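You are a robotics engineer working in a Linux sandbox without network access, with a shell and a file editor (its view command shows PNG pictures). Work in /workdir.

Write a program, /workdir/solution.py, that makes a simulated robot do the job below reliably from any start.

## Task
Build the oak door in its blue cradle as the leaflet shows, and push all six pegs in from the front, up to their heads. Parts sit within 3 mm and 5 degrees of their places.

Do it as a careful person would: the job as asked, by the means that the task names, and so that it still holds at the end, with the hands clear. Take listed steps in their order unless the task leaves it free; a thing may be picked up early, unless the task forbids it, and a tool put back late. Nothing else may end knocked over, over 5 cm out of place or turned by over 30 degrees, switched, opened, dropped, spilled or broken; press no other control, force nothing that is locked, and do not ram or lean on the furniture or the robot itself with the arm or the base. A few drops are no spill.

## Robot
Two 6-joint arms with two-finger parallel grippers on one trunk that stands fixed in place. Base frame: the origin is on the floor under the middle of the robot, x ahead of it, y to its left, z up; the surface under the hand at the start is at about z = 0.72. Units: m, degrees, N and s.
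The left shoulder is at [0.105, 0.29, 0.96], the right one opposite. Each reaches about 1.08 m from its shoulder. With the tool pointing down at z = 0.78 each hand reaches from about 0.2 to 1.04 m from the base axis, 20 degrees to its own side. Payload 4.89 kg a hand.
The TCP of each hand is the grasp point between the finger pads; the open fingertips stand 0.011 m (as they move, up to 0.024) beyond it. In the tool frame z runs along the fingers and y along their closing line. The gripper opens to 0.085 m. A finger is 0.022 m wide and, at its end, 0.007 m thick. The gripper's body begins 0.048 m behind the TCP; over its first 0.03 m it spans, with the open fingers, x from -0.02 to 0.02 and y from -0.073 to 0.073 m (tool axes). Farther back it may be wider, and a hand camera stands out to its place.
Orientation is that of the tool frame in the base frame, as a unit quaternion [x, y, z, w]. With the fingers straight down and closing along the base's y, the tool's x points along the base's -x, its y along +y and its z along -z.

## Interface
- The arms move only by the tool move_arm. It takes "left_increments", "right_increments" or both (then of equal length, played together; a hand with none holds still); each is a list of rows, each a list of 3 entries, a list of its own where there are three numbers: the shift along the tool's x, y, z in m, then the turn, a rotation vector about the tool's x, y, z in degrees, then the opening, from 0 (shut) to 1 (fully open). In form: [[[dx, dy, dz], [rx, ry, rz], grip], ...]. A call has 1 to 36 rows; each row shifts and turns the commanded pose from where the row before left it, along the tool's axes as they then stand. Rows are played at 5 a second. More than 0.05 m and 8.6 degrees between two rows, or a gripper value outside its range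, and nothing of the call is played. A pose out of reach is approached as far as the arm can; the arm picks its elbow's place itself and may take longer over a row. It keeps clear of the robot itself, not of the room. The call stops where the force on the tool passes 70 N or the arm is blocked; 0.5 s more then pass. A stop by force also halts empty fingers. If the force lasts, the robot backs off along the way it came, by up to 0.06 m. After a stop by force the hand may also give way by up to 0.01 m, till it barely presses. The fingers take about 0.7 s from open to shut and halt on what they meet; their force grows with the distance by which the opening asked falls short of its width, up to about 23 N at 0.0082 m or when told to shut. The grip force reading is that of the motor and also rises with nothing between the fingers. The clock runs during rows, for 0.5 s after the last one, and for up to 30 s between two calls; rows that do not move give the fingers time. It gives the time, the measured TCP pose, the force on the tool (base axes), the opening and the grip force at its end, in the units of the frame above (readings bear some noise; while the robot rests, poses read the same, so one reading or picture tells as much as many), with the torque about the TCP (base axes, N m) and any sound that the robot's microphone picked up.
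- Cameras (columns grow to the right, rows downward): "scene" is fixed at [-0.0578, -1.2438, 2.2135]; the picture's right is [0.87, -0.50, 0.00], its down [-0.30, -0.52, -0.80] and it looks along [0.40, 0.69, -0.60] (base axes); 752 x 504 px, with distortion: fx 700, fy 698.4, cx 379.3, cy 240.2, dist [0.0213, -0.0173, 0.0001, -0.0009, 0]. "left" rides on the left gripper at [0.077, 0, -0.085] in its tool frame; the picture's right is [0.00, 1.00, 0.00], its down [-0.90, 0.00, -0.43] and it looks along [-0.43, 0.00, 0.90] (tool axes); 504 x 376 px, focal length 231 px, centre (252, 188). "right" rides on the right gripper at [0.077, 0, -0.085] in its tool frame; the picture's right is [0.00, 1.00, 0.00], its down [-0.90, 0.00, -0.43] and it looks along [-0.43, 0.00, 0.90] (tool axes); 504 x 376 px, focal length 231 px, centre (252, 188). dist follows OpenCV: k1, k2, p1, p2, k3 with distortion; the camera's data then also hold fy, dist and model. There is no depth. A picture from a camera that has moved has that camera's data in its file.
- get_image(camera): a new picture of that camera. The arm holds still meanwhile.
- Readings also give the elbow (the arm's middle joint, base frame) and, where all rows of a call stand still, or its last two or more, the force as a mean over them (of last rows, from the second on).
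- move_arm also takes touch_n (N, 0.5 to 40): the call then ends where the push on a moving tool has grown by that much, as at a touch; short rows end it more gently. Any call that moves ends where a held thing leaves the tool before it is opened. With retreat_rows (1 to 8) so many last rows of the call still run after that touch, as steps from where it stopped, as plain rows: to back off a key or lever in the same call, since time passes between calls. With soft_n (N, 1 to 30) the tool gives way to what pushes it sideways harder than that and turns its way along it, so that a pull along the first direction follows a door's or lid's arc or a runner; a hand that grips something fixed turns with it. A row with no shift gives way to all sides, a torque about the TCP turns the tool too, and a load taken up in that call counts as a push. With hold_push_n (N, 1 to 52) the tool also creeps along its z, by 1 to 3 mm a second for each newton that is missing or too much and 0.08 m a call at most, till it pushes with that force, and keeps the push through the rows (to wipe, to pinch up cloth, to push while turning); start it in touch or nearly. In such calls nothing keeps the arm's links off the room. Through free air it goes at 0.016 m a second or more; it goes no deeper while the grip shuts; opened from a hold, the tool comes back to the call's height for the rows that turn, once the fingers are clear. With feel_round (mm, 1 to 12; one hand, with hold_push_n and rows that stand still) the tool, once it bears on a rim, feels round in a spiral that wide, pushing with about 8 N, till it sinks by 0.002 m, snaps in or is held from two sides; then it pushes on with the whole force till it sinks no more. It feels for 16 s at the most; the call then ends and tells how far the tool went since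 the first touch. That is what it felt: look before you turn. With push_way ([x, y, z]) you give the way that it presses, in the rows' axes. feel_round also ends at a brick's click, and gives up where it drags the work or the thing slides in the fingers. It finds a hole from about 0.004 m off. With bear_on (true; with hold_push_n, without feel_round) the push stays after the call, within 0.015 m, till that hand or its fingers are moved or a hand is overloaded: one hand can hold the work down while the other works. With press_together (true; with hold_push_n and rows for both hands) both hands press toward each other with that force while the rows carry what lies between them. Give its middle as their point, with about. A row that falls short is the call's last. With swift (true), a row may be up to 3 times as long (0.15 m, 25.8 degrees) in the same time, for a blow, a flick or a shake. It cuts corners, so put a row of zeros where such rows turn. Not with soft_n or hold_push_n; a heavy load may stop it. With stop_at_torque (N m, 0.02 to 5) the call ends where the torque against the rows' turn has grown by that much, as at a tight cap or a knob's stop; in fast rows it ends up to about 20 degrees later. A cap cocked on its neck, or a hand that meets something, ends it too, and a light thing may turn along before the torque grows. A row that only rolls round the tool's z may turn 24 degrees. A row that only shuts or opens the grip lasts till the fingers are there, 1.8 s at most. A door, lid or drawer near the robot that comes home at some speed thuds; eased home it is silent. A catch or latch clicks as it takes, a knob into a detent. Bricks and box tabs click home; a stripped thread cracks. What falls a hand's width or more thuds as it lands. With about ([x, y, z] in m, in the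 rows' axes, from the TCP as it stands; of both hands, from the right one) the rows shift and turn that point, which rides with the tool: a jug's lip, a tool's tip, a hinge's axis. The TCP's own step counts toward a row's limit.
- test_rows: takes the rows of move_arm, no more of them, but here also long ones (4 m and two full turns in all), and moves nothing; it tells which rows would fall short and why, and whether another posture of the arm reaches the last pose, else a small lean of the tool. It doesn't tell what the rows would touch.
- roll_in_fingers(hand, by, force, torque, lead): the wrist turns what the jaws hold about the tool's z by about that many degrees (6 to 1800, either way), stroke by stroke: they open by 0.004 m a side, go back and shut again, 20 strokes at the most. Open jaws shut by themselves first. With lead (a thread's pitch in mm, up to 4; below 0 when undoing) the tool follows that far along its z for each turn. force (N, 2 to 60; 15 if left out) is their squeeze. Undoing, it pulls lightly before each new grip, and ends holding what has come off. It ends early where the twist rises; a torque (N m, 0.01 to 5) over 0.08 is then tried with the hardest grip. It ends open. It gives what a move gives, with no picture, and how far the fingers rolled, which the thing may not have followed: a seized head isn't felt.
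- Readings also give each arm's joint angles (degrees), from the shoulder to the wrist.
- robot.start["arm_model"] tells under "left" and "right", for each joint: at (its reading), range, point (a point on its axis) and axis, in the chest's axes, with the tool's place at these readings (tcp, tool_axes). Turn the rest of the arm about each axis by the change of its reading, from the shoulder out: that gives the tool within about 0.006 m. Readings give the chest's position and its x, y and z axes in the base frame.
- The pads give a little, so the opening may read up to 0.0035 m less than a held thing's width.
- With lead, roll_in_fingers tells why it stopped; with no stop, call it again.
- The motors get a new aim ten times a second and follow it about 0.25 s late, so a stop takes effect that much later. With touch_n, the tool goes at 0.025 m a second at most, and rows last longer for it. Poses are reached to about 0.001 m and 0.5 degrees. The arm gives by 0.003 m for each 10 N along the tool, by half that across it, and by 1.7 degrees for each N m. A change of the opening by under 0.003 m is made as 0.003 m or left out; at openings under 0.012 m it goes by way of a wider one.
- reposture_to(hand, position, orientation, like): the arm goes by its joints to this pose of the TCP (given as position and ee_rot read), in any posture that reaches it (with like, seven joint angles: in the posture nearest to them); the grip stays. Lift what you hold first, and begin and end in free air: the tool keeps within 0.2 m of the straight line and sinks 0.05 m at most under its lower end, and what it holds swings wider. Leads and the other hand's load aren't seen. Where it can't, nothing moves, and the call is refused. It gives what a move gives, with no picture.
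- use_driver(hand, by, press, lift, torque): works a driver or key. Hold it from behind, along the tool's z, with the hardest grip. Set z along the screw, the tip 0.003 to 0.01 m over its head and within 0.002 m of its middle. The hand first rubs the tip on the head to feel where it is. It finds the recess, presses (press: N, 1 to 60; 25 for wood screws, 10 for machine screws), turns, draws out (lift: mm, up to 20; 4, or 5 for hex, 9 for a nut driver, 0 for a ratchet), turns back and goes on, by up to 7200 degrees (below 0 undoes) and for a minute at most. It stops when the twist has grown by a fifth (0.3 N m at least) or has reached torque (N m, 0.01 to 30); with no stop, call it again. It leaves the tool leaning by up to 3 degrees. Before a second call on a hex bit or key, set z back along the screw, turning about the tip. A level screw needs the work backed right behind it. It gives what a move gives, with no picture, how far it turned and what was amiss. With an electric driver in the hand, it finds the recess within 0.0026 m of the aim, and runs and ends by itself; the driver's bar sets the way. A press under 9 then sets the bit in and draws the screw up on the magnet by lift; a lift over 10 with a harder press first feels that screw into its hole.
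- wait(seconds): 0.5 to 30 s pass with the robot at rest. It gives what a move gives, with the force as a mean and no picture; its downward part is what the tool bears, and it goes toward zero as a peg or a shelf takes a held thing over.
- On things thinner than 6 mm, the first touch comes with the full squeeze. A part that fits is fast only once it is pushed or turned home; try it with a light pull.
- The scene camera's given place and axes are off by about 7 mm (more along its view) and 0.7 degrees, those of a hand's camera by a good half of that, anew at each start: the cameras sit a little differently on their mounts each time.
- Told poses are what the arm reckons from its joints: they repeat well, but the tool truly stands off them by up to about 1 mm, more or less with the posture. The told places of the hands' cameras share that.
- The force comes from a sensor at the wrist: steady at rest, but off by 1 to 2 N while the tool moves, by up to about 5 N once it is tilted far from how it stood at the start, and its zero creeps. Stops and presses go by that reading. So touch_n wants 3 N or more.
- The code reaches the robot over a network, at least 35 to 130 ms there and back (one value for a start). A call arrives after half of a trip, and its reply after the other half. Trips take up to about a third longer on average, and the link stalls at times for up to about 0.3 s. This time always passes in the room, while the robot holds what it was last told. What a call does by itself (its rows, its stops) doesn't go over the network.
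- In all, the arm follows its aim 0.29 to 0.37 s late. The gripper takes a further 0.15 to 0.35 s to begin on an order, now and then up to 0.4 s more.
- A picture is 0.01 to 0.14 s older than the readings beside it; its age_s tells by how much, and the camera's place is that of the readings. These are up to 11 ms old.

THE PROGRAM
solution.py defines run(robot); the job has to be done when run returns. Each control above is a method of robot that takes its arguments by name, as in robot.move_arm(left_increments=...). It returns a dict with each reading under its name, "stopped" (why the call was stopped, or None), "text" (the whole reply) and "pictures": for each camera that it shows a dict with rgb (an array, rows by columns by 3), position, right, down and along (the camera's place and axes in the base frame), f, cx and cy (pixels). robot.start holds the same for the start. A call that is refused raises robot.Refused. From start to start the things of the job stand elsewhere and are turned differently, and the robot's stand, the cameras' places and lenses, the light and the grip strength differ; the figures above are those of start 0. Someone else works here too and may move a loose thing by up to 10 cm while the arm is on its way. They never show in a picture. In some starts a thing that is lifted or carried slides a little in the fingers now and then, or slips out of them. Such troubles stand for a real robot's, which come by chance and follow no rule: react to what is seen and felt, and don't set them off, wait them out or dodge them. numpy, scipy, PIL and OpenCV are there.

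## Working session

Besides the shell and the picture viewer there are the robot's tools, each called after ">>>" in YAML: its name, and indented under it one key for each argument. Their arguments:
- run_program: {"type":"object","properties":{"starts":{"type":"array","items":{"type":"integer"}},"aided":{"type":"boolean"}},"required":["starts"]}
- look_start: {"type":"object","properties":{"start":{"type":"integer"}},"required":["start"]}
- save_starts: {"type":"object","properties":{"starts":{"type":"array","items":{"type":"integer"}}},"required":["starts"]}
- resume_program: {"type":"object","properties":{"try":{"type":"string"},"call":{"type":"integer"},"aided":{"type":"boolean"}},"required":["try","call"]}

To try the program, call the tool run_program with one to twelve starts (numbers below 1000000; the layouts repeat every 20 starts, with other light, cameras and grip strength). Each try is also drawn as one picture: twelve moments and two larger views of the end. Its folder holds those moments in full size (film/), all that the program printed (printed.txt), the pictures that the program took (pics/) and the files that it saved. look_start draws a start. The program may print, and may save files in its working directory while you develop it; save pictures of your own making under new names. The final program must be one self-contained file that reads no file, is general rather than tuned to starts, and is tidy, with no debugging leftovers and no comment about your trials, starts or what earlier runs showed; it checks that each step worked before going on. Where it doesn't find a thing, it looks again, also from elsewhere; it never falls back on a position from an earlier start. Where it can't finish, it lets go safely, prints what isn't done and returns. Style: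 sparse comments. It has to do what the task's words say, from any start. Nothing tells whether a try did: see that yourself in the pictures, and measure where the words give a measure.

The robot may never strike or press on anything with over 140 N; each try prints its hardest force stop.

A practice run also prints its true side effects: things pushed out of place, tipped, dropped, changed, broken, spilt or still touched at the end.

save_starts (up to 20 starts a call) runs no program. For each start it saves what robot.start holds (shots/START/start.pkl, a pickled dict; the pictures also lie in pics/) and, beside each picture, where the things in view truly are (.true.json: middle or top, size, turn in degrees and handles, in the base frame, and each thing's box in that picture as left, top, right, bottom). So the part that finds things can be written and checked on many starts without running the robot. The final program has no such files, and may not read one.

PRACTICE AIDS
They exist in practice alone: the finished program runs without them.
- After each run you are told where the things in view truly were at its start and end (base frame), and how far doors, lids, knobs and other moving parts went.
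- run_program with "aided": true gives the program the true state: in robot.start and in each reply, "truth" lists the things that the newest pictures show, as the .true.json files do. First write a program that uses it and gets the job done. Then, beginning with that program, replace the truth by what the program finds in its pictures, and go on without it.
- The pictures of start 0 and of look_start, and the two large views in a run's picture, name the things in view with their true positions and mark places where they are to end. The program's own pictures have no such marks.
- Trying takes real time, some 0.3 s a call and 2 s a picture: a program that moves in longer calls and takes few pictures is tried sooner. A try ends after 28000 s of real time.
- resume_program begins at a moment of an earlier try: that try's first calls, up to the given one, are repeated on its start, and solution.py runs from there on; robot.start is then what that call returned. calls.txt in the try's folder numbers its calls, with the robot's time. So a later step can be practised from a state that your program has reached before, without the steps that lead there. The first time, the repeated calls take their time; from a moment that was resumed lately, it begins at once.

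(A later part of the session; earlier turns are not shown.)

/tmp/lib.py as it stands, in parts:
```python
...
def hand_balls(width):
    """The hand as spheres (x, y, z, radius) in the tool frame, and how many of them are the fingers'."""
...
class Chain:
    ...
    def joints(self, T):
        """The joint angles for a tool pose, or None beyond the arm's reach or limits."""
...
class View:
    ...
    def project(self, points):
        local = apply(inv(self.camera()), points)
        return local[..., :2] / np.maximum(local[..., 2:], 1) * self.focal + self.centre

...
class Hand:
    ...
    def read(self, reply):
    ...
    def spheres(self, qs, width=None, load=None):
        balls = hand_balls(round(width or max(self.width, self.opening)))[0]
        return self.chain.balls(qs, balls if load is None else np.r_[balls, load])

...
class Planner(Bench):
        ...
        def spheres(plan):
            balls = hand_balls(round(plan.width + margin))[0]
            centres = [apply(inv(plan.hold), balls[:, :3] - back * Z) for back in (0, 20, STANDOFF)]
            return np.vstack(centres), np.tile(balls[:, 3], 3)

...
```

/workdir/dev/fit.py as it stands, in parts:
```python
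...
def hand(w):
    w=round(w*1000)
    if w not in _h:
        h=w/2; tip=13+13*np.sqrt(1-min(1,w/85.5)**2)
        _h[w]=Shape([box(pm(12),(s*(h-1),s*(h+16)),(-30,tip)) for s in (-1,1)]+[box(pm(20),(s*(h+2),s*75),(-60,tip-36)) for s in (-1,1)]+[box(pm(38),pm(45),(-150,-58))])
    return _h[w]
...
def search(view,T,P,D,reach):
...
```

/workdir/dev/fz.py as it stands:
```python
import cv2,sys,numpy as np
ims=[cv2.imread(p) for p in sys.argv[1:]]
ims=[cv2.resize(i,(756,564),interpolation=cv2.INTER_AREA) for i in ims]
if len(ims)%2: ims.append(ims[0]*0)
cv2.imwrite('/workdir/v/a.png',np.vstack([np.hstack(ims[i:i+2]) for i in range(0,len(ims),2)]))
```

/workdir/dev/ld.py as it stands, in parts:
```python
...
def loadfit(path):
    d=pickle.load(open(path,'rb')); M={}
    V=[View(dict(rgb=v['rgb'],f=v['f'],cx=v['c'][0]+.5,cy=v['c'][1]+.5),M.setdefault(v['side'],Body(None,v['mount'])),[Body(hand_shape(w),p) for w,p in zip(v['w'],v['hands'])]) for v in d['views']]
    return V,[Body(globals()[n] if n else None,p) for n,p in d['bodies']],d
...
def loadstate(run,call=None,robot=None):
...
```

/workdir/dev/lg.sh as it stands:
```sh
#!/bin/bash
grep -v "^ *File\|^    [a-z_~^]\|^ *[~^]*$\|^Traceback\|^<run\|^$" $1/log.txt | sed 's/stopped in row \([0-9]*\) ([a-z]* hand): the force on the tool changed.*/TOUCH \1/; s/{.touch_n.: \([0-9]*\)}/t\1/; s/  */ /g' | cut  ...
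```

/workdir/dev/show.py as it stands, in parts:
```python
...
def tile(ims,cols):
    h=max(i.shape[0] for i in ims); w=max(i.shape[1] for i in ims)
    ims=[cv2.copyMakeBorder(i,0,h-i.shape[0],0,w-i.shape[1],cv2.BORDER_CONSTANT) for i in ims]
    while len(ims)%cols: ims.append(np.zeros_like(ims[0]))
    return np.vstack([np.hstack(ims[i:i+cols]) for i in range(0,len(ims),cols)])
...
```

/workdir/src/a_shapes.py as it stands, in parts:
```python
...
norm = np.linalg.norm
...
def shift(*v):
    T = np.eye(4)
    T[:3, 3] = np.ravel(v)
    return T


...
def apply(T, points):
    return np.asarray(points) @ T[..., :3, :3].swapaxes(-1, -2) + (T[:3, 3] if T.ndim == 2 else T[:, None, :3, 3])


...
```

```bash
cd /workdir && sh dev/lg.sh runs/015_start27 | tail -60
```

```text
 fit024 panel [ 0.4 -79.9 162.2 0.1 0.1 -0.1] moved [-0.1 -1. 0.7 0.1 0.1 -0.1] sup [[0.76, 75.69], [0.55, 53.78]]
 CHECK right panel ok [ 0.2 -1. 2.7 0.1 0.1 -0.1]
== pick stile left cost 1.1 w22 z [ 0. -0. -1.] cam [-0.04 -1. 0. ] real 296s
 #167 t407 r n26 at [-510.7 -789.8 389.9] err [-0.2 0.2 -0.4] 0.3° F [-0.1 -0.8 -0.1] w19.6 
 #168 t409 l n6 at [ -61. -185.5 312.4] err [-1.1 0.4 0.2] 0.4° F [-0.4 -1.9 0.2] w40.0 
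 #169 t412 l n10 at [-184.6 -26.8 85.4] err [ 0.4 -0.3 0.2] 0.3° F [-0.6 -1.3 0.8] w40.0 
 #171 t418 r n25 at [-339.4 -95.1 195.9] err [ 1.9 -0.1 1.8] 0.3° F [-1. -1. 0.6] w19.6 
 fit025 stile [-185. -26.9 23.3 4.1 179.9 -0.1] moved [-0.1 0.5 0.1 0. 0. 0.1] sup [[0.33, 42.41], [0.78, 89.46]]
 #173 t420 l n4 at [-185.6 -27.2 73.5] err [-0.6 -0.3 -0.5] 0.4° F [-0.6 -1. 0.8] w40.0 
 #174 t422 l n9 at [-184.9 -27.3 40.3] err [ 0.1 -0.4 0. ] 0.5° F [-1.1 -1.6 0.9] w40.0 t8 
 #175 t424 l n4 at [-184.8 -27.4 40.4] err [ 0.2 -0.5 0.1] 0.3° F [-0.4 -1.2 0.8] w22.1 
 #176 t430 r n25 at [-510.9 -789.4 391.4] err [-0.4 0.6 1.1] 0.2° F [-0.4 -0.5 0.1] w19.6 
 #177 t433 l n11 at [-184.5 -27.3 88. ] err [ 0.5 -0.3 -0.3] 0.5° F [-0.8 -1.3 -2.5] w22.1 t20 
== place upper stile left z [-0. -0. -1.] cam [-0. 1. -0.]
 #178 t438 l n18 at [-203.6 -13.8 456.8] err [ 0.7 -1.8 -0.4] 0.4° F [-0.9 -1.5 -2. ] w22.1 
 #179 t442 l n15 at [ 0.7 0.5 320. ] err [ 0.7 -0. 0.3] 0.2° F [-1.4 -1. -1.7] w22.1 
 #180 t448 r n27 at [-152.7 -68.4 412.4] err [ 2. -0.5 0.5] 0.1° F [-1.2 -1.2 0.7] w19.6 
 slid [0. 0. 0.] views 2
 fit026 stile [ 0.6 -0.6 302.5 0.1 -180. -0.1] moved [ 0. -1. -0.5 0.1 0. 0. ] sup [[0.3, 27.45], [0.83, 97.59]]
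 #183 t450 l n3 at [ 0.1 1.7 320.4] err [-0. 0.2 0.1] 0.1° F [-0.8 -1.1 -1.1] w22.1 t6 
 #184 t452 l n9 at [ 0.6 1.6 300.4] err [0.5 0.1 0.1] 0.1° F [-0.9 -0.8 -0.9] w22.1 t6 
 #185 t457 l n18 at [ 0.3 1.3 265.1] err [ 0.2 -0.2 2.9] 0.2° F [-1. -1.1 1.1] w22.1 t6 TOUCH 18
 INSERT upper stile ok goal [ 0.1 0.1 247.6] part [ 0.3 -0.1 247.4]
== looks_seated real 332s
 slid [-0. -0. 0.] views 2
 fit027 stile [ 0.4 0.3 248.6 -0.1 179.8 -0. ] moved [ 0.1 0.4 1.1 0.1 -0. 0. ] sup [[0.29, 25.54], [0.81, 91.68]]
 looks_seated -> True
 #188 t459 l n4 at [ 0.3 1.3 265.1] err [0. 0. 0.] 0.2° F [-1.2 -0.8 1.3] w39.5 
 #189 t461 l n7 at [ 0.5 1.3 310.5] err [0.3 0. 0.4] 0.1° F [-1.1 -0.7 0.6] w39.5 
 fit028 stile [ 0.3 0.3 248.9 -0.2 179.8 0.1] moved [ 0.2 0.5 0.4 -0.1 -0.2 -0.2] sup [[0.75, 45.16], [0.78, 97.96]]
 CHECK upper stile ok [-0.3 0.5 -1.4 -0.1 -0.2 -0.2]
== pick peg left cost 2.5 w10 z [ 0.5 -0. -0.87] cam [-0.87 0. -0.5 ] real 337s
 #192 t468 r n27 at [-510.7 -790.4 391.5] err [-0.2 -0.4 1.2] 0.3° F [-0.2 -0.6 0.4] w19.6 
 #193 t473 l n16 at [-199.8 -365.3 348.3] err [ 0.4 -0.2 0.9] 0.2° F [-2.2 0.4 2.7] w21.6 
 #194 t475 l n10 at [-200.7 -235.2 87.2] err [-0.6 -0.1 -0.2] 0.3° F [-1.9 0.1 3.5] w21.6 
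 fit029 peg [-149.4 -234.6 33.2 0. -3.9 -0.1] moved [ 0.1 -0.5 -0. 0. 0. 0. ] sup [[0.8, 12.59]]
 #196 t477 l n4 at [-195.3 -234. 77.4] err [-0.9 0.6 -0.2] 0.3° F [-2.5 0.1 3.3] w21.6 
 #197 t480 l n9 at [-177.6 -233.8 48.6] err [-0.1 0.8 0.2] 0.4° F [-2.5 -0.3 2.7] w21.6 t8 
 #198 t482 l n4 at [-177.6 -234.3 48.7] err [-0.1 0.3 0.3] 0.4° F [-2.8 -0.4 3. ] w10.4 
 #199 t484 l n9 at [-215.4 -234.9 46.2] err [ 0.1 -0.3 0.3] 0.4° F [-2. 0.3 2.8] w10.4 t20 
== place lower left peg left z [ 0.44 0. -0.9 ] cam [-0.9 -0. -0.44]
 #200 t488 l n13 at [-226.9 27.4 96.5] err [-1.3 -0.3 1.1] 0.2° F [-2.1 -0.4 2.8] w10.4 
 #201 t490 l n8 at [-165.8 158.1 95.8] err [-0.3 0.5 0.4] 0.2° F [-2. -0.4 2.5] w10.4 
 slid [-1. -1. -6.9] views 1
 fit030 peg [-138.1 158.3 82.3 0.1 -7.1 0.2] moved [ 0. 0. 0.1 0. -0.3 -0. ] sup [[0.38, 9.84]]
== set_down real 352s
!! TROUBLE there is no room to put the part down
== set_down real 356s
!! TROUBLE there is no room to put the part down
== set_down real 359s
!! TROUBLE there is no room to put the part down
== set_down real 363s
!! TROUBLE there is no room to put the part down
== set_down real 366s
!! TROUBLE there is no room to put the part down
 #203 t510 l n7 at [-185.2 157.7 135.8] err [ 0.3 -0.2 -0.3] 0.1° F [-2.4 0.4 2. ] w10.4 
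 #204 t512 l n9 at [-185.2 157.7 300.1] err [-0. -0. 0.1] 0.0° F [-2.5 0.3 2.3] w10.4 
 #205 t514 r n3 at [-510.1 -790.1 390.6] err [ 0.4 -0.1 0.3] 0.2° F [ 0. -0.6 0.1] w19.6 
!! TROUBLE the left hand has no free way
done real 382s
```

```bash
cd /workdir && grep -h "fit0.* peg\|slid\|seated ->" runs/015_start{26,30}/log.txt | tail -62 | cut -c1-150; ls runs/015_start27/fit03*; python3 dev/fz.py runs/015_start27/fit030_0.jpg runs/015_start27/fit029_0.jpg
```

```text
   looks_seated -> True
  fit032 peg [ -8.  157.6  77.6  -0.   -0.    0. ] moved [-0.6 -0.  -0.6 -0.  -0.   0. ] sup [[0.77, 8.15], [0.0, 0.0]]
  fit033 peg [-150.1 -272.8   33.1    0.    -4.1   -0.1] moved [-0.1  0.2 -0.2 -0.   0.   0. ] sup [[0.67, 8.86]]
  slid [ 1.  1. -0.] views 1
  fit034 peg [-139.6   -0.1   76.5    0.3    0.1    0.2] moved [-0.  -0.1 -0.1 -0.   0.1 -0. ] sup [[0.24, 3.67]]
  slid [ 0.   0.  -1.4] views 1
  fit036 peg [-138.3    0.4   78.8    0.    -1.6   -0.3] moved [ 0.  -0.   0.1  0.  -0.3 -0. ] sup [[0.3, 4.91]]
  slid [-0.  0.  0.] views 1
  fit038 peg [-138.2    0.1   78.7   -0.2   -0.2    0.2] moved [ 0.1 -0.   0.2  0.  -0.3 -0. ] sup [[0.35, 5.92]]
  slid [-0.5 -0.5  0. ] views 1
  fit040 peg [-138.1   -0.2   78.3    0.    -0.1   -0.3] moved [ 0.1 -0.   0.3 -0.  -0.3 -0. ] sup [[0.4, 6.73]]
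  slid [0. 0. 0.] views 1
  fit042 peg [-138.     0.3   77.4    0.2   -0.4   -0.2] moved [ 0.1  0.   0.2  0.  -0.1  0. ] sup [[0.41, 7.03]]
  slid [ 0.  -0.   1.4] views 1
  fit044 peg [-137.7    0.3   78.2    0.     1.4    0.3] moved [ 0.2 -0.   0.3  0.  -0.2 -0. ] sup [[0.46, 7.64]]
   looks_seated -> False
  slid [-0.   0.   1.4] views 1
  fit046 peg [-139.6    0.3   77.4    0.1    1.7   -0.1] moved [-0.1 -0.  -0.3  0.   0.2 -0. ] sup [[0.27, 4.23]]
  slid [-0.  -0.  -1.4] views 1
  fit048 peg [-139.1   -0.2   79.1   -0.2   -1.4   -0.1] moved [ 0.   0.1  0.1  0.  -0.2  0. ] sup [[0.28, 4.64]]
  slid [ 0.5  0.  -0. ] views 1
  fit050 peg [-139.3    0.6   77.7    0.4    0.2    0.1] moved [-0.  -0.1 -0.   0.   0.  -0. ] sup [[0.31, 5.05]]
  slid [-0.  0.  0.] views 1
  fit052 peg [-139.1    0.8   77.6    0.     0.2    0.2] moved [-0.1  0.  -0.3  0.   0.3 -0. ] sup [[0.3, 4.88]]
  slid [ 0.  0. -0.] views 1
  fit054 peg [-139.    -0.    77.3   -0.2    0.3   -0.3] moved [-0.1 -0.  -0.2  0.   0.2 -0. ] sup [[0.31, 5.14]]
  slid [0. 0. 0.] views 1
  fit056 peg [-139.2    0.1   77.4    0.    -0.1    0.2] moved [-0.  -0.  -0.1  0.   0.1 -0. ] sup [[0.24, 3.95]]
  slid [ 0. -0.  0.] views 2
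  slid [ 0.  0. -0.] views 2
   looks_seated -> True
  slid [ 0. -0.  0.] views 2
  slid [ 0.  0. -0.] views 2
   looks_seated -> True
  slid [0. 0. 0.] views 2
  slid [-0.  0. -0.] views 2
   looks_seated -> True
  slid [ 0. -0.  0.] views 2
  slid [-0.  0.  0.] views 2
   looks_seated -> True
  slid [0. 0. 0.] views 2
  slid [ 0.  -2.  -1.2] views 2
   looks_seated -> True
  slid [ 0. -0. -0.] views 2
  slid [ 0. -2.  0.] views 2
   looks_seated -> True
  slid [-0.  0.  0.] views 2
  slid [ 0.  0. -0.] views 2
   looks_seated -> True
  fit029 peg [-150.6 -234.5   33.1   -0.    -4.     0.2] moved [ 0.1 -0.4  0.  -0.  -0.   0. ] sup [[0.79, 11.51]]
  slid [-0.  0. -0.] views 1
  fit030 peg [-137.7  158.2   78.4    0.2   -0.3    0. ] moved [ 0.1  0.1  0.1  0.  -0.1 -0. ] sup [[0.47, 8.58]]
   looks_seated -> True
  fit032 peg [ -8.7 157.3  77.8  -0.    0.    0. ] moved [-0.  -0.2 -0.2 -0.   0.   0. ] sup [[0.8, 11.34], [0.0, 0.0]]
  fit033 peg [-150.5 -272.4   33.1    0.    -4.1    0.1] moved [-0.1 -0.4 -0.2 -0.   0.   0. ] sup [[0.76, 11.16]]
  slid [-0.5 -0.   1.4] views 1
  fit034 peg [-139.4    0.1   77.7    0.1    1.4    0.1] moved [ 0.  -0.4 -0.  -0.   0.  -0. ] sup [[0.67, 9.6]]
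   looks_seated -> True
  fit036 peg [-9.   0.1 77.9  0.  -0.  -0. ] moved [-0.1  0.3 -0.   0.  -0.  -0. ] sup [[0.79, 11.59], [0.39, 0.69]]
  fit037 peg [-149.4 -310.9   33.2   -0.1   -4.1    0.2] moved [-0.   0.1  0.  -0.   0.   0. ] sup [[0.81, 10.81]]
  slid [ 2.5  0.5 -4.1] views 1
  fit038 peg [-140.1 -157.6   77.5    0.1   -4.     0.2] moved [-0.  -0.  -0.1 -0.   0.2  0. ] sup [[0.36, 7.36]]
runs/015_start27/fit030.pkl
runs/015_start27/fit030_0.jpg
```

View /workdir/v/a.png

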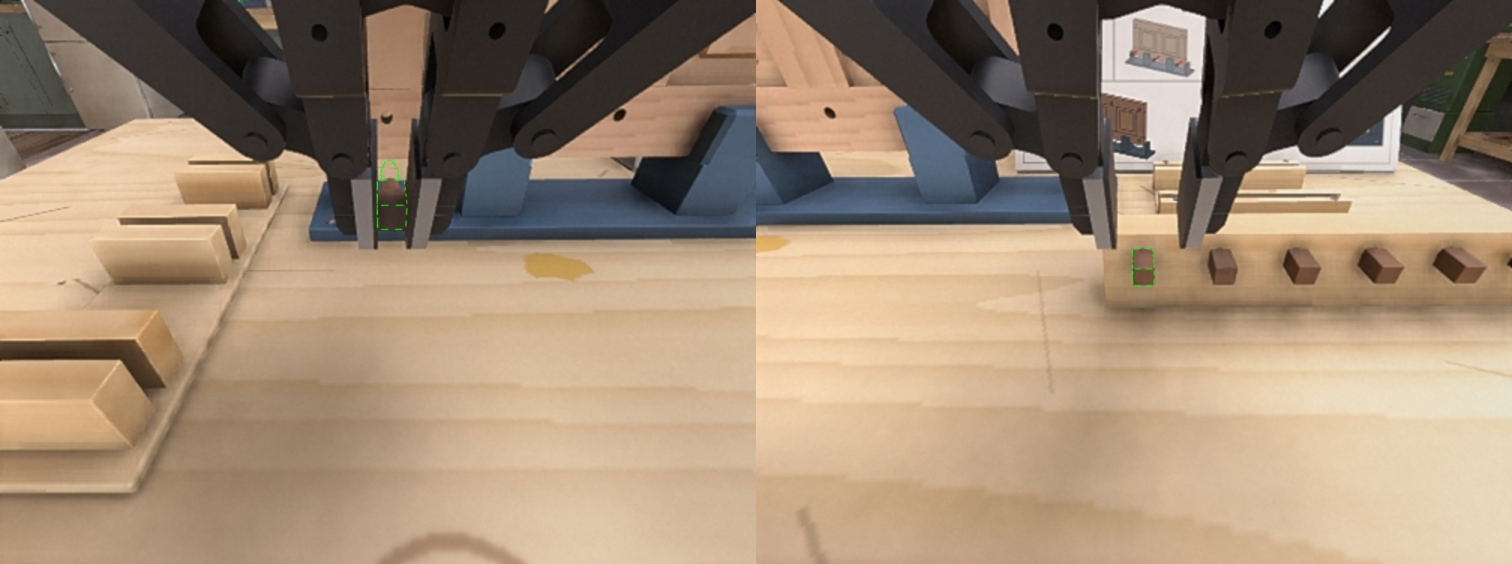

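```bash
cd /workdir && cat > dev/pz.py <<'EOF'
exec(open('/workdir/dev/ld.py').read())
ims=[]
for a in sys.argv[1:]:
    run,ns=a.split(':')
    for n in ns.split(','):
        V,B,d=loadfit(f'/workdir/runs/{run}/fit{int(n):03d}.pkl'); v=V[0]
        c=v.project(apply(v.hand.pose,(0,0,20)))
        raw=cv2.getRectSubPix(v.image.astype(np.uint8)[:,:,::-1].copy(),(50,76),tuple(map(float,c)))
        ims.append(cv2.rotate(cv2.resize(raw,None,fx=4,fy=4,interpolation=cv2.INTER_CUBIC),cv2.ROTATE_180))
cv2.imwrite('/workdir/v/a.png',tile(ims,8))
EOF
python3 dev/pz.py 015_start26:30,31,34,35,36,37 015_start27:30 015_start30:30,31,34,35,38 015_start29:30,31,34,35 015_start22:30,31,34,35 015_start21:32,33,36,37
```

```text
(no output)
```

View /workdir/v/a.png

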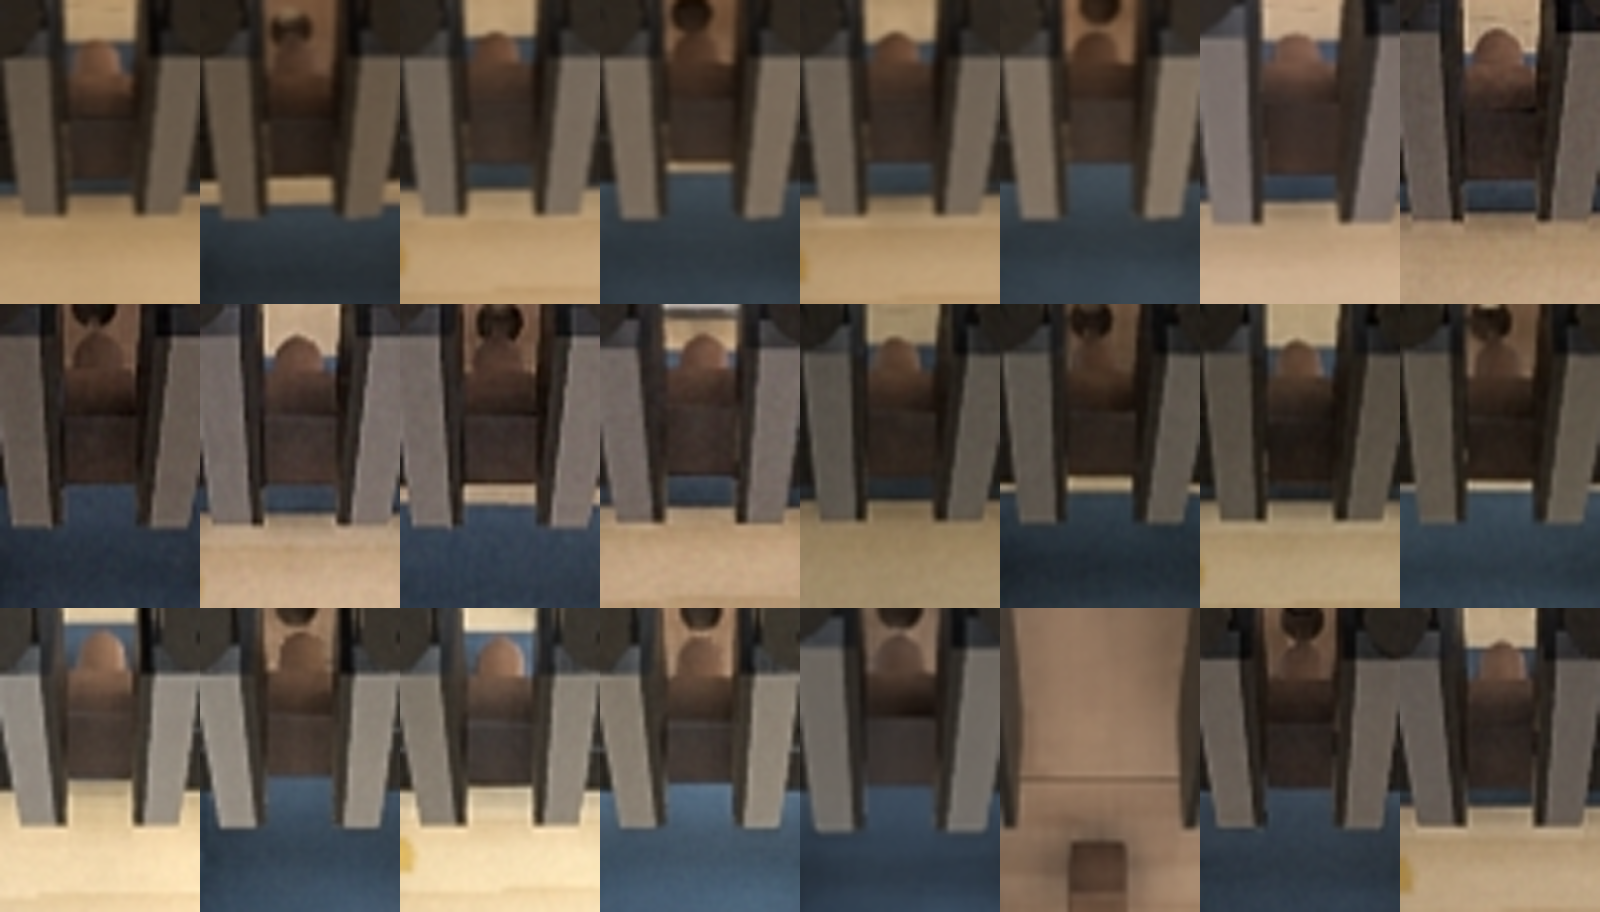

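```bash
cd /workdir && sh dev/lg.sh runs/015_start20 | sed -n '18,32p;58,100p' | cut -c1-170; sh dev/lg.sh runs/015_start21 | grep -B14 -A3 "upper stile MISS" | cut -c1-170
```

```text
 #26 t71 l n9 at [-130.8 4.3 40.1] err [-0.5 0.2 -0. ] 0.3° F [ 0.5 0. -0.2] w40.0 t8 
 #27 t73 l n4 at [-130.8 4.3 40.2] err [-0.5 0.2 0.1] 0.3° F [ 0.8 -0.1 0.6] w22.0 
 #28 t79 r n25 at [-509.6 -789.6 388.8] err [ 0.5 0.3 -0.9] 0.3° F [ 0.5 -0.3 0.6] w20.5 
 #29 t82 l n11 at [-130.7 4.7 88. ] err [-0.4 0.6 -0.1] 0.3° F [ 0.2 -0.5 -2.2] w22.0 t20 
== place lower stile left z [-0. -0. -1.] cam [-0. -1. 0.]
!! TROUBLE the part slipped out of the fingers
 #30 lost at [-83. 3. 158.] stopped in row 5 (left hand): the held thing left the tool; the commanded pose is now the measured one of 8 
== take_stock real 95s
 #31 t86 l n6 at [-82.9 3.5 300.3] err [0.2 0.2 0.3] 0.0° F [ 0.7 0.1 -0.5] w0.0 
 #32 t89 l n15 at [-511. 90.6 390.1] err [-0. 0.5 0.4] 0.2° F [ 0.8 -0.1 0.1] w0.0 
 #33 t93 l n15 at [-138.9 375.1 302.7] err [-0.6 1.6 -1.1] 0.2° F [0.1 0.8 0.4] w0.0 
 #35 t95 l n7 at [-190.3 204.8 324.2] err [ 0.2 -0.9 0.1] 0.3° F [0.3 0.9 0.1] w0.0 
 #37 t98 l n8 at [-134.5 4.8 325.5] err [ 0.3 0.3 -0.3] 0.4° F [ 0.2 0.2 -0.8] w0.0 
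 #39 t100 l n7 at [-204.5 -132.8 322.5] err [-0.1 -0.3 -0.3] 0.1° F [ 0.5 -0.2 0.1] w0.0 
 #41 t103 l n14 at [-30.6 261.3 358.7] err [-0.2 0.6 1.5] 0.3° F [ 0.1 0.5 -0.4] w0.0 
 #75 t184 l n8 at [-116.2 5. 323.9] err [-0.5 0.3 23.9] 0.0° F [ 0.4 0. -0.5] w40.0 
 #76 t186 r n3 at [-314.9 -88.6 299.4] err [ 0.9 0.1 -0.6] 0.0° F [ 1.8 1.5 -1.1] w20.5 
 #77 t190 l n16 at [-510.2 89.4 395.1] err [ 0.8 -0.7 5.4] 0.4° F [0.3 0.3 0. ] w40.0 
 #78 t192 l n4 at [-510.1 89.5 395.1] err [ 0.3 -0.1 1.3] 0.1° F [0.2 0.1 0.1] w20.1 
 #79 t197 r n24 at [-509.7 -789.7 389. ] err [ 0.4 0.2 -0.7] 0.4° F [0.8 0. 0. ] w20.5 
 #80 t201 l n15 at [-137.8 372.8 303.6] err [ 0.5 -0.7 -0.2] 0.5° F [-0.7 0.4 0.6] w20.1 
 #82 t203 l n7 at [-190.8 206.1 324.2] err [-0.3 0.4 0.1] 0.4° F [-0.1 0.4 0. ] w20.1 
 #84 t205 l n8 at [-134.9 3.6 325.9] err [-0.1 -0.8 0.1] 0.1° F [ 0. 0.9 -0.2] w20.1 
 #86 t207 l n7 at [-204.5 -132.4 323.2] err [-0.1 0.1 0.4] 0.2° F [0.4 0. 0.3] w20.1 
 #88 t211 l n14 at [-31.3 261. 356.7] err [-0.9 0.3 -0.5] 0.3° F [0. 0.4 0. ] w20.1 
 #90 t213 l n8 at [-173.1 413.9 355.2] err [ 0. 0. -0.5] 0.1° F [0.6 0.1 0. ] w20.1 
 #92 t217 l n15 at [-510.3 88.6 389.8] err [ 0.7 -1.5 0.1] 0.3° F [0.8 0.4 0.1] w20.1 
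 #93 t221 r n17 at [-109.8 -456.1 294.1] err [-0.6 -0.3 -2.7] 0.5° F [0.4 0.8 0.8] w20.5 
 #95 t224 r n8 at [-185.3 -283.2 317.6] err [0.2 0.2 0.3] 0.3° F [ 1.4 0.3 -0.3] w20.5 
 #97 t226 r n8 at [-171.2 -282.5 292.1] err [ 0. -0.1 -0.5] 0.1° F [ 1.1 0.6 -1.1] w20.5 
 #99 t228 r n6 at [-222.4 -139.6 334.2] err [ 0. -0.5 0.3] 0.4° F [ 1.3 1.2 -1.2] w20.5 
 #101 t230 r n10 at [-143.7 -437.2 359.2] err [1.3 0.4 0.1] 0.4° F [ 0.9 0.4 -0.3] w20.5 
== pick stile left cost 0.1 w22 z [ 0.01 0. -1. ] cam [0.03 1. 0. ] real 190s
 #103 t235 r n16 at [-508.8 -790.5 390.2] err [ 1.3 -0.6 0.5] 0.3° F [0.6 0.4 0.3] w20.5 
 #104 t239 l n17 at [-114.9 4.6 83.2] err [ 0.3 0.2 -1.3] 0.3° F [ 0.2 -0.4 -0.2] w40.0 
 #106 t251 r n24 at [-345.3 -100.7 241. ] err [0.2 0.3 1.7] 0.2° F [ 2.2 1.6 -0.9] w20.5 
 fit003 stile [-115.1 3.4 23.5 -0.6 -0. 178.2] moved [-0.1 0.9 1. 0.1 0.1 -0.1] sup [[0.81, 134.13], [0.92, 124.7]]
 #108 t253 l n4 at [-116.2 3.6 74.1] err [-0.8 0.2 -0.2] 0.3° F [ 0. 0.1 -0.5] w40.0 
 #109 t255 l n9 at [-114.9 4. 40.8] err [0.3 0.6 0.3] 0.2° F [0.3 0.2 0.1] w40.0 t8 
 #110 t257 l n4 at [-114.8 4. 40.8] err [0.4 0.6 0.3] 0.2° F [ 0.8 -0.2 0. ] w22.0 
 #111 t263 r n24 at [-508.6 -790.5 387.5] err [ 1.5 -0.6 -2.2] 0.0° F [0.6 0.3 0. ] w20.5 
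 #112 t266 l n11 at [-115.1 3.9 88.1] err [ 0.1 0.5 -0.4] 0.2° F [ 0. -0.1 -2.3] w22.0 t20 
== place lower stile left z [-0. 0. -1.] cam [-0. -1. -0.]
 #113 t270 l n15 at [-109.9 -126.3 267.5] err [ 0.5 1.1 -0.1] 0.2° F [ 0.2 -0.2 -2.6] w22.0 
 #114 t273 l n15 at [ -0. -0.4 149.6] err [-0. 0.2 -0.2] 0.4° F [ 0.1 0.2 -2.1] w22.0 
 #115 t283 r n29 at [-139.3 -62.6 209. ] err [-1.6 1.2 1.7] 0.4° F [ 3. 2.5 -0.9] w20.5 
 slid [-0. 6. -0.] views 2
 fit004 stile [ 0.5 0. 127.5 0.3 0. -0.3] moved [ 0.6 -0.2 1. 0.1 0. 0. ] sup [[0.77, 92.6], [0.66, 127.59]]
 #118 t285 l n4 at [ -0.1 -0.5 154.5] err [ 0.5 -0.2 -0.3] 0.3° F [ 0.6 0.4 -2.3] w22.0 t6 
 #119 t287 r n6 at [-190.3 -2. 215.4] err [ 0.1 0.6 -0.1] 0.2° F [ 2.7 2.6 -1.6] w20.5 
 slid [-2. 0. -0.] views 2
 fit005 stile [ 0.6 1.8 132.5 0.1 0.1 0.3] moved [ 0.2 -0.4 0.3 -0. 0. 0. ] sup [[0.77, 93.44], [0.54, 112.73]]
 #122 t289 l n3 at [ -0.4 -2.5 154. ] err [ 0.4 -0.6 -0.5] 0.3° F [ 1. 0.2 -2.5] w22.0 t6 
 #123 t291 l n9 at [ -0.6 -2.5 135.6] err [ 0.2 -0.6 0.1] 0.3° F [ 0.3 0. -2.1] w22.0 t6 
 #124 t293 l n5 at [ -0.7 -1.5 143.5] err [ 0.3 -0.1 0. ] 0.5° F [ 0.3 -0.5 -3. ] w22.0 
 #125 t294 l n5 at [ -0.6 -1.6 135.4] err [ 0.4 -0.2 -0.1] 0.5° F [ 0. 0.2 -2. ] w22.0 t6 
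 #126 t296 l n5 at [ -0.3 -1.6 144. ] err [0.8 0.1 0.4] 0.1° F [ 0.2 -0.4 -2.8] w22.0 
 #127 t298 l n5 at [ -0.8 -1.6 135.7] err [0.3 0.1 0.1] 0.1° F [ 0.9 -0.5 -2.2] w22.0 t6 
 #184 t424 r n21 at [-167.3 1.9 409.8] err [-0.9 0.6 1.6] 0.2° F [ 1. -1.7 3.7] w19.6 
 slid [ 0. 0. -0.] views 2
 fit026 stile [ -0.2 -0.7 302.7 0.4 180. 0. ] moved [-0.2 -0.6 0.2 -0. 0. 0. ] sup [[0.78, 28.73], [0.76, 100.97]]
 #187 t426 l n3 at [ -0.1 2.9 319.9] err [-0.3 -0. 0.1] 0.3° F [ 0.9 -0.2 -2.7] w22.0 t6 
 #188 t429 l n9 at [ 0.9 2.5 300.4] err [ 0.7 -0.4 0.6] 0.3° F [ 0.8 -0.2 -1.7] w22.0 t6 
 #189 t430 l n4 at [ -0.1 3.2 307.2] err [ 0.2 -0.1 -0.1] 0.0° F [ 1.2 0.2 -2.5] w22.0 
 #190 t432 l n5 at [ -0.2 3.4 299.5] err [0.1 0.1 0.2] 0.0° F [ 0.2 0.3 -2.3] w22.0 t6 
 #191 t434 l n5 at [ 0.5 2.5 307.9] err [ 0.5 -0.4 0.4] 0.2° F [ 0.4 1.1 -2.6] w22.0 
 #192 t436 l n5 at [ 0.3 2.7 299.8] err [ 0.3 -0.2 0.3] 0.2° F [ 1.2 0.3 -1.7] w22.0 t6 
 #193 t440 l n18 at [ -0.1 3. 268.7] err [-0.1 0.1 7.2] 0.2° F [ 0.5 -0.1 1.1] w22.0 t6 TOUCH 17
 #194 t441 l n5 at [ -0.2 3. 268.7] err [-0.1 -0. 6.9] 0.2° F [ 0.4 -0.4 1.1] w22.0 t10 TOUCH 5
 #195 t443 l n5 at [ -0.3 3. 268.7] err [-0.1 -0. 6.9] 0.1° F [ 0.1 -0.1 10.9] w22.0 t13 
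 #196 t460 l n3 at [ 0.4 2.5 268.5] err [ 0.6 -0.5 6.7] 0.2° F [0. 3.8 5.7] w22.0 {'hold_push_n': 10, 'feel_round': 3, 'push_way': [-0.20823824792278098, 2.13787601027365
 #197 t462 l n5 at [ 0.5 2.5 268.4] err [ 0.1 -0. 6.6] 0.4° F [0. 0.9 1.2] w22.0 t12 TOUCH 5
 INSERT upper stile MISS goal [ 0.1 -0.1 247.5] part [ 0.5 -0.6 251.1]
 #198 t464 l n9 at [ 0.8 2.8 299. ] err [ 0.6 -0.1 -0.8] 0.3° F [ 0.8 -0.2 -2.7] w22.0 t20 
 #199 t466 l n7 at [ 1.1 2.6 318.9] err [ 0.9 -0.3 -0.9] 0.3° F [ 0.9 0.8 -2.9] w22.0 t20 
 #200 t468 l n3 at [ 1.1 2.6 319. ] err [ 0.9 -0.3 -0.8] 0.3° F [ 1.1 0.8 -2.9] w22.0 
```

```bash
cd /workdir && for s in 20 21 22 29; do sh dev/lg.sh runs/015_start$s | awk '/== place .*peg/{n=$3" "$4; k=0} /TOUCH|t1[03] *$/{ if(n){ s=$0; gsub(/[\[\]]/," ",s); split(s,a," "); L=L" "a[6]"("a[18]","a[16]")"}} /INSERT.*peg/{print n, $5, L; L=""}' | head -8; done; sh dev/lg.sh runs/015_start29 | grep -B12 -A2 "peg MISS" | cut -c1-150
```

```text
lower left ok  -34.(w10.5,1.5)
lower centre ok  -34.3(w10.5,1.)
lower right ok  -33.8(w10.5,2.1)
upper left ok  -23.(w10.5,0.9) -22.4(w10.5,1.4)
upper centre ok  -25.9(w10.5,0.6) -25.4(w10.5,0.9)
upper right ok  -25.7(w10.5,0.9) -25.(w10.5,1.2)
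lower left ok  -32.6(w10.4,-0.7)
lower centre ok  -34.2(w10.4,-1.) -34.1(w10.4,-3.5)
lower centre ok  -34.(w10.4,-1.1) -33.9(w10.4,-2.5)
lower right ok  -34.5(w10.4,-1.5) -34.5(w10.4,-1.6)
upper left ok  -24.1(w10.4,0.7) -23.3(w10.4,0.6)
upper centre ok  -28.8(w10.4,-0.7) -26.9(w10.4,-1.2)
upper right ok  -25.5(w10.4,-1.2) -24.6(w10.4,-1.)
lower left ok  -34.6(w10.4,0.2) -34.6(w10.4,0.5)
lower centre ok  -34.(w10.4,0.2)
lower right ok  -34.(w10.4,-0.9) -33.9(w10.4,-0.2)
lower right ok  -34.7(w10.4,-0.7) -34.6(w10.4,0.1)
lower right ok  -35.2(w10.4,0.1)
upper left ok  -26.1(w10.4,0.8) -25.3(w10.4,0.2)
upper centre ok  -25.7(w10.4,0.3) -24.3(w10.4,0.2)
upper right ok  -28.1(w10.4,0.9) -25.3(w10.4,0.7)
lower left ok  -34.2(w10.4,0.1)
lower centre ok  -35.3(w10.4,0.) -35.1(w10.4,1.)
lower centre ok  -35.2(w10.4,-0.3) -35.2(w10.4,-0.7)
lower centre ok  -35.5(w10.4,-0.2) -35.4(w10.4,-0.9)
lower centre ok  -39.1(w10.4,0.) -35.(w10.4,0.7)
lower centre ok  -35.9(w10.4,-3.1)
lower right ok  -35.8(w10.4,-0.4) -35.4(w10.4,0.9)
lower right ok  -35.4(w10.4,0.4)
 #381 t753 l n9 at [ -64.1 -156.1 96.3] err [-0.6 0.4 0.5] 0.5° F [-0.1 -0.3 0.4] w10.4 t20 
 #382 t754 l n5 at [ -75.4 -156.3 95.8] err [ 0.1 0.2 -0. ] 0.5° F [ 0.4 -0.3 0.3] w10.4 t20 
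 #383 t756 l n6 at [-168.4 -157. 95.9] err [-0.9 -0.5 0.1] 0.5° F [ 1.2 -0.5 0.7] w10.4 
 slid [-0. -0. -0.] views 1
 fit062 peg [-139.4 -156.9 78.3 0.3 -0.2 0.3] moved [ 0. 0.3 0.1 0. -0.1 0. ] sup [[0.44, 6.92]]
 #385 t758 l n6 at [ -75.1 -156.5 96.1] err [0.4 0.2 0.3] 0.1° F [ 0.2 -0.3 0. ] w10.4 
 fit063 stile [-0. 0.5 72.5 -0. 0. 0. ] moved [-0. 0.5 0. -0. 0. 0. ] sup [[0.73, 22.24]]
 #387 t760 l n3 at [ -75.9 -157.2 94.4] err [-0.4 -0.7 0.2] 0.1° F [ 0.5 -0.6 0. ] w10.4 t6 
 #388 t762 l n7 at [ -64. -157.1 94.5] err [-0.5 -0.6 0.3] 0.1° F [-0.2 -0.3 0.3] w10.4 t6 
 #389 t763 l n4 at [ -71.4 -156.1 94.3] err [-0.4 -0.1 0.3] 0.2° F [ 0.6 -0.5 0.3] w10.4 
 #390 t765 l n5 at [ -63.1 -156.6 93.7] err [-0.1 -0.6 -0.3] 0.2° F [ 0. -0.5 0.4] w10.4 t6 
 #391 t767 l n14 at [ -58.3 -156.8 93.3] err [-23.9 -0.8 -0.7] 0.2° F [-1.3 -0.5 0.5] w10.4 t6 TOUCH 5
 INSERT lower right peg MISS goal [ -8.5 -157. 78.1] part [ -29.3 -157.3 75.7]
 #392 t768 l n4 at [ -63.7 -155.7 96.2] err [-0.2 0.8 0.5] 0.5° F [ 0.7 -0.4 0.2] w10.4 t20 
 #393 t770 l n5 at [ -75.1 -156. 96. ] err [0.4 0.5 0.3] 0.5° F [ 0.7 -0.1 0.2] w10.4 t20 
```

```bash
cd /workdir && sh dev/lg.sh runs/015_start20 | sed -n '44,58p' | cut -c1-170; python3 dev/fz.py runs/015_start20/fit002_0.jpg runs/015_start20/fit002_1.jpg; grep -n "^6[89]\|^7[0-4]" runs/015_start20/calls.txt | cut -c1-200
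```

```text
 #61 t143 l n14 at [-510.7 89.7 390.1] err [ 0.3 -0.4 0.4] 0.2° F [ 0.6 0.1 -0.1] w0.0 
 #62 t150 r n30 at [-127.1 -36.6 166.7] err [-0.2 0.2 -1. ] 0.4° F [0.7 0.9 0.9] w20.5 
 #64 t153 r n11 at [-179.8 -15.5 198.5] err [ 0.1 -0.3 0.1] 0.1° F [ 1.5 1.2 -0.8] w20.5 
== pick stile left cost 0.0 w22 z [ 0. -0. -1.] cam [ 0.03 1. -0. ] real 151s
 #66 t162 r n30 at [-510.8 -790.7 387.4] err [-0.7 -0.8 -2.3] 0.4° F [0.4 0.3 0. ] w20.5 
 #67 t166 l n17 at [-115. 4. 84.1] err [ 0.1 0.4 -0.9] 0.2° F [0.2 0. 0. ] w40.0 
 #69 t176 r n24 at [-316. -88.4 272.2] err [-0.2 0.2 -0.7] 0.1° F [ 2.1 1.2 -1.1] w20.5 
 fit002 stile [-114.9 4.5 22.5 -0.5 -0.2 178.3] moved [-0. -0. -0.5 -0.2 0.1 0.1] sup [[0.8, 140.82], [0.91, 121.23]]
 #71 t177 l n4 at [-115.2 4.6 72.5] err [-0. 0.2 -0.8] 0.3° F [0.7 0.6 0.4] w40.0 
 #72 t179 l n9 at [-115.4 4.8 63.2] err [-0.4 0.3 23.7] 0.4° F [ 0.3 0.4 -0.1] w40.0 t8 
 #73 t180 l n4 at [-115.4 4.8 63.3] err [-0.4 0.3 23.8] 0.4° F [0.6 0.1 0.3] w40.0 
 #74 t182 l n7 at [-115.7 4.7 107.9] err [-0.5 0.3 23.4] 0.4° F [ 0.4 0. -0.8] w40.0 
!! TROUBLE the fingers didn't close on the part
== take_stock real 168s
 #75 t184 l n8 at [-116.2 5. 323.9] err [-0.5 0.3 23.9] 0.0° F [ 0.4 0. -0.5] w40.0 
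68:68 166.5 s get_image
69:69 175.7 s move_arm
70:70 175.7 s get_image
71:71 177.3 s move_arm
72:72 178.8 s move_arm
73:73 180.2 s move_arm
74:74 182.2 s move_arm
```

```bash
cd /workdir && cat > solution.py <<'EOF'
def run(robot):
    print(robot.start["text"][:700]); print({k:v for k,v in robot.start.items() if k not in("text","pictures") and not k.startswith("right")})
EOF
```

```text
(no output)
```

>>> resume_program:
  try: "015_start20"
  call: 72

```text
start 20: the program ran to its end; ended at 179 s after 0 calls; force stops 0; side effects: none; picture: runs/016_start20/film.png
truly, at the start (base frame, m): grooved door stile middle [0.76, 0.354, 0.742], turned -92.0 degrees; grooved door stile middle [0.683, 0.317, 0.742], turned -91.0 degrees; end door rail middle [0.71, 0.64, 0.823], turned -90.0 degrees; centre door rail middle [0.91, 0.64, 0.823], turned -90.0 degrees; end door rail middle [0.81, 0.64, 0.823], turned -90.0 degrees; raised door panel middle [0.84, 0.03, 0.798], turned -90.0 degrees; raised door panel middle [0.92, 0.03, 0.798], turned -90.0 degrees; square headed peg middle [0.741, 0.115, 0.753], turned -90.0 degrees; square headed peg middle [0.741, 0.077, 0.753], turned -90.0 degrees; square headed peg middle [0.741, 0.039, 0.753], turned -90.0 degrees; square headed peg middle [0.741, 0.001, 0.753], turned -90.0 degrees; square headed peg middle [0.741, -0.037, 0.753], turned -90.0 degrees; square headed peg middle [0.741, -0.075, 0.753], turned -90.0 degrees
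truly, at the end (base frame, m): grooved door stile middle [0.775, 0.354, 0.742], turned -92.0 degrees; grooved door stile middle [0.683, 0.317, 0.742], turned -91.0 degrees; end door rail middle [0.71, 0.64, 0.823], turned -90.0 degrees; centre door rail middle [0.91, 0.64, 0.823], turned -90.0 degrees; end door rail middle [0.81, 0.64, 0.823], turned -90.0 degrees; raised door panel middle [0.84, 0.03, 0.798], turned -90.0 degrees; raised door panel middle [0.92, 0.03, 0.798], turned -90.0 degrees; square headed peg middle [0.741, 0.115, 0.753], turned -90.0 degrees; square headed peg middle [0.741, 0.077, 0.753], turned -90.0 degrees; square headed peg middle [0.741, 0.039, 0.753], turned -90.0 degrees; square headed peg middle [0.741, 0.001, 0.753], turned -90.0 degrees; square headed peg middle [0.741, -0.037, 0.753], turned -90.0 degrees; square headed peg middle [0.741, -0.075, 0.753], turned -90.0 degrees; door leaflet middle [1.078, 0.059, 0.853], turned -95.0 degrees
and out of reach, approached as far as the arm can: row 4 (row 4: the arm would meet the other arm; short by 0.005 m and 0.0 degrees)
right_position: [0.5752, 0.261, 0.9923]
right_ee_rot: [-0.191, 0.913, 0.078, 0.351]
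right_contact_force: [2.5, 1.2, -1.5]
right_wrist_torque: [-0.07, 0.11, -0.01]
right_gripper_width: 0.0205
right_grip_force: 0.0
right_joint angles: [48.3, 40.4
{'stopped': None, 'clock': 178.8, 'left_position': [0.7756, 0.3538, 0.7835], 'left_ee_rot': [0.717, 0.697, 0.002, -0.002], 'left_contact_force': [0.3, 0.4, -0.1], 'left_wrist_torque': [-0.06, 0.04, 0.03], 'left_gripper_width': 0.04, 'left_grip_force': 0.1, 'left_joint angles': [-5.4, 44.1, 0.0, 83.6, 127.8, 90.3, -97.0], 'left_elbow': [0.355, 0.4409, 1.265], 'left hand out of reach, approached as far as the arm can': 'row 4 (row 4: the arm would meet the other arm; short by 0.005 m and 0.0 degrees)', "left joints allow a turn about the tool's z of": [0.0, -270.0], 'chest position': [0.0, -0.0, 0.96], 'chest axes': [[1.0, 0.0, 0.0], [0.0, 1.0, 0.0], [0.0, 0.0, 1.0]], 'arm_model': {'left': {'at': [-10.96, 2.44, 0.0, 98.33, 100.83, 89.99, -11.05], 'range': [[-170.0, 170.0], [-95.0, 112.0], [0.0, 0.0], [2.0, 164.0], [-66.0, 273.0], [-170.0, 170.0], [-175.0, 175.0]], 'point': [[0.06, 0.42, 0.0], [0.0862, 0.2845, 0.0], [0.0862, 0.2845, 0.0], [0.0791, 0.4166, 0.4246], [0.4572, 0.4898, 0.3513], [0.4813, 0.3651, 0.3513], [0.5796, 0.3841, 0.2514]], 'axis': [[0.0, 0.0, -1.0], [-0.1901, 0.9818, 0.0], [0.0, 0.0, 0.0], [-0.1901, 0.9818, 0.0], [0.1901, -0.9818, 0.0], [0.9818, 0.1901, 0.0009], [-0.0009, 0.0, 1.0]], 'slides': [False, False, False, False, False, False, False], 'tcp': [0.5797, 0.3841, 0.1094], 'tool_axes': [[-1.0, 0.0017, -0.0009], [0.0017, 1.0, 0.0], [0.0009, 0.0, -1.0]]}, 'right': {'at': [22.43, 14.8, 0.0, 87.23, 102.09, 90.09, 22.5], 'range': [[-170.0, 170.0], [-95.0, 112.0], [0.0, 0.0], [2.0, 164.0], [-66.0, 273.0], [-170.0, 170.0], [-175.0, 175.0]], 'point': [[0.06, -0.42, 0.0], [0.0074, -0.2924, 0.0], [0.0074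, -0.2924, 0.0], [0.1577, -0.3721, 0.4109], [0.5121, -0.2259, 0.3292], [0.4636, -0.1085, 0.3292], [0.5562, -0.0704, 0.2293]], 'axis': [[0.0, 0.0, 1.0], [-0.3815, 0.9244, 0.0], [0.0, 0.0, 0.0], [-0.3815, 0.9244, 0.0], [0.3815, -0.9244, 0.0], [-0.9244, -0.3815, -0.001], [0.0016, -0.0011, -1.0]], 'slides': [False, False, False, False, False, False, False], 'tcp': [0.5564, -0.0706, 0.0873], 'tool_axes': [[-1.0, 0.0013, -0.0016], [0.0013, 1.0, -0.0011], [0.0016, -0.0011, -1.0]]}}}
```

```bash
cd /workdir && cat runs/016_start20/printed.txt | head -8 | cut -c1-400; cat > /tmp/g.py <<'EOF'
exec(open('/workdir/dev/ld.py').read())
job=loadstate('015_start20')
L,R=job.hands
def P(p,q):
    T=shift(np.array(p)*1000); T[:3,:3]=Rotation.from_quat(q).as_matrix(); return T
ql=L.chain.joints(P([0.7756, 0.3538, 0.7835],[0.717, 0.697, 0.002, -0.002])); qr=R.chain.joints(P([0.5752, 0.261, 0.9923],[-0.191, 0.913, 0.078, 0.351]))
print(ql,qr)
a,b=L.spheres([ql],40),R.spheres([qr],20)
D=cdist(a[0],b[0])-a[1][:,None]-b[1]
n=len(hand_balls(40)[0]); i,j=np.unravel_index(D.argmin(),D.shape); print(D.min(),i-n,j-n,a[0][i],b[0][j],a[1][i],b[1][j])
print('links-links',D[n:,n:].min(),'Llinks-Rhand',D[n:,:n].min(),'Lhand-Rlinks',D[:n,n:].min(),'hand-hand',D[:n,:n].min())
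EOF
python3 /tmp/g.py; grep -l "out of reach" runs/01[45]*/log.txt; grep -h " err \[" runs/01[45]*/log.txt | python3 -c "
import sys,re
import numpy as np
for l in sys.stdin:
    m=re.search(r'err \[([^\]]*)\]',l); e=np.array(m.group(1).split(),float)
    if np.linalg.norm(e)>7 and 'stopped' not in l and 'touch' not in l and 'hold_push' not in l: print(l[:120].rstrip())
" | head -20
```

```text
clock: 178.8
left_position: [0.7756, 0.3538, 0.7835]
left_ee_rot: [0.717, 0.697, 0.002, -0.002]
left_contact_force: [0.3, 0.4, -0.1]
left_wrist_torque: [-0.06, 0.04, 0.03]
left_gripper_width: 0.04
left_grip_force: 0.1
left_joint angles: [-5.4, 44.1, 0.0, 83.6, 127.8, 90.3, -97.0]
[ -5.34  44.13  83.53 127.69  90.32 -96.96] [ 48.31  40.38  76.26 156.24 105.82  18.95]
31.83746305639704 5 22 [ 328.12  306.58 1224.26] [ 411.92  187.12 1190.22] 70.0 48.0
links-links 31.83746305639704 Llinks-Rhand 42.0947253797857 Lhand-Rlinks 335.5482102860858 hand-hand 156.52634369324275
   #73 t180 l n4 at [-115.4    4.8   63.3] err [-0.4  0.3 23.8] 0.4° F [0.6 0.1 0.3] w40.0
   #74 t182 l n7 at [-115.7    4.7  107.9] err [-0.5  0.3 23.4] 0.4° F [ 0.4  0.  -0.8] w40.0
   #75 t184 l n8 at [-116.2    5.   323.9] err [-0.5  0.3 23.9] 0.0° F [ 0.4  0.  -0.5] w40.0
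```

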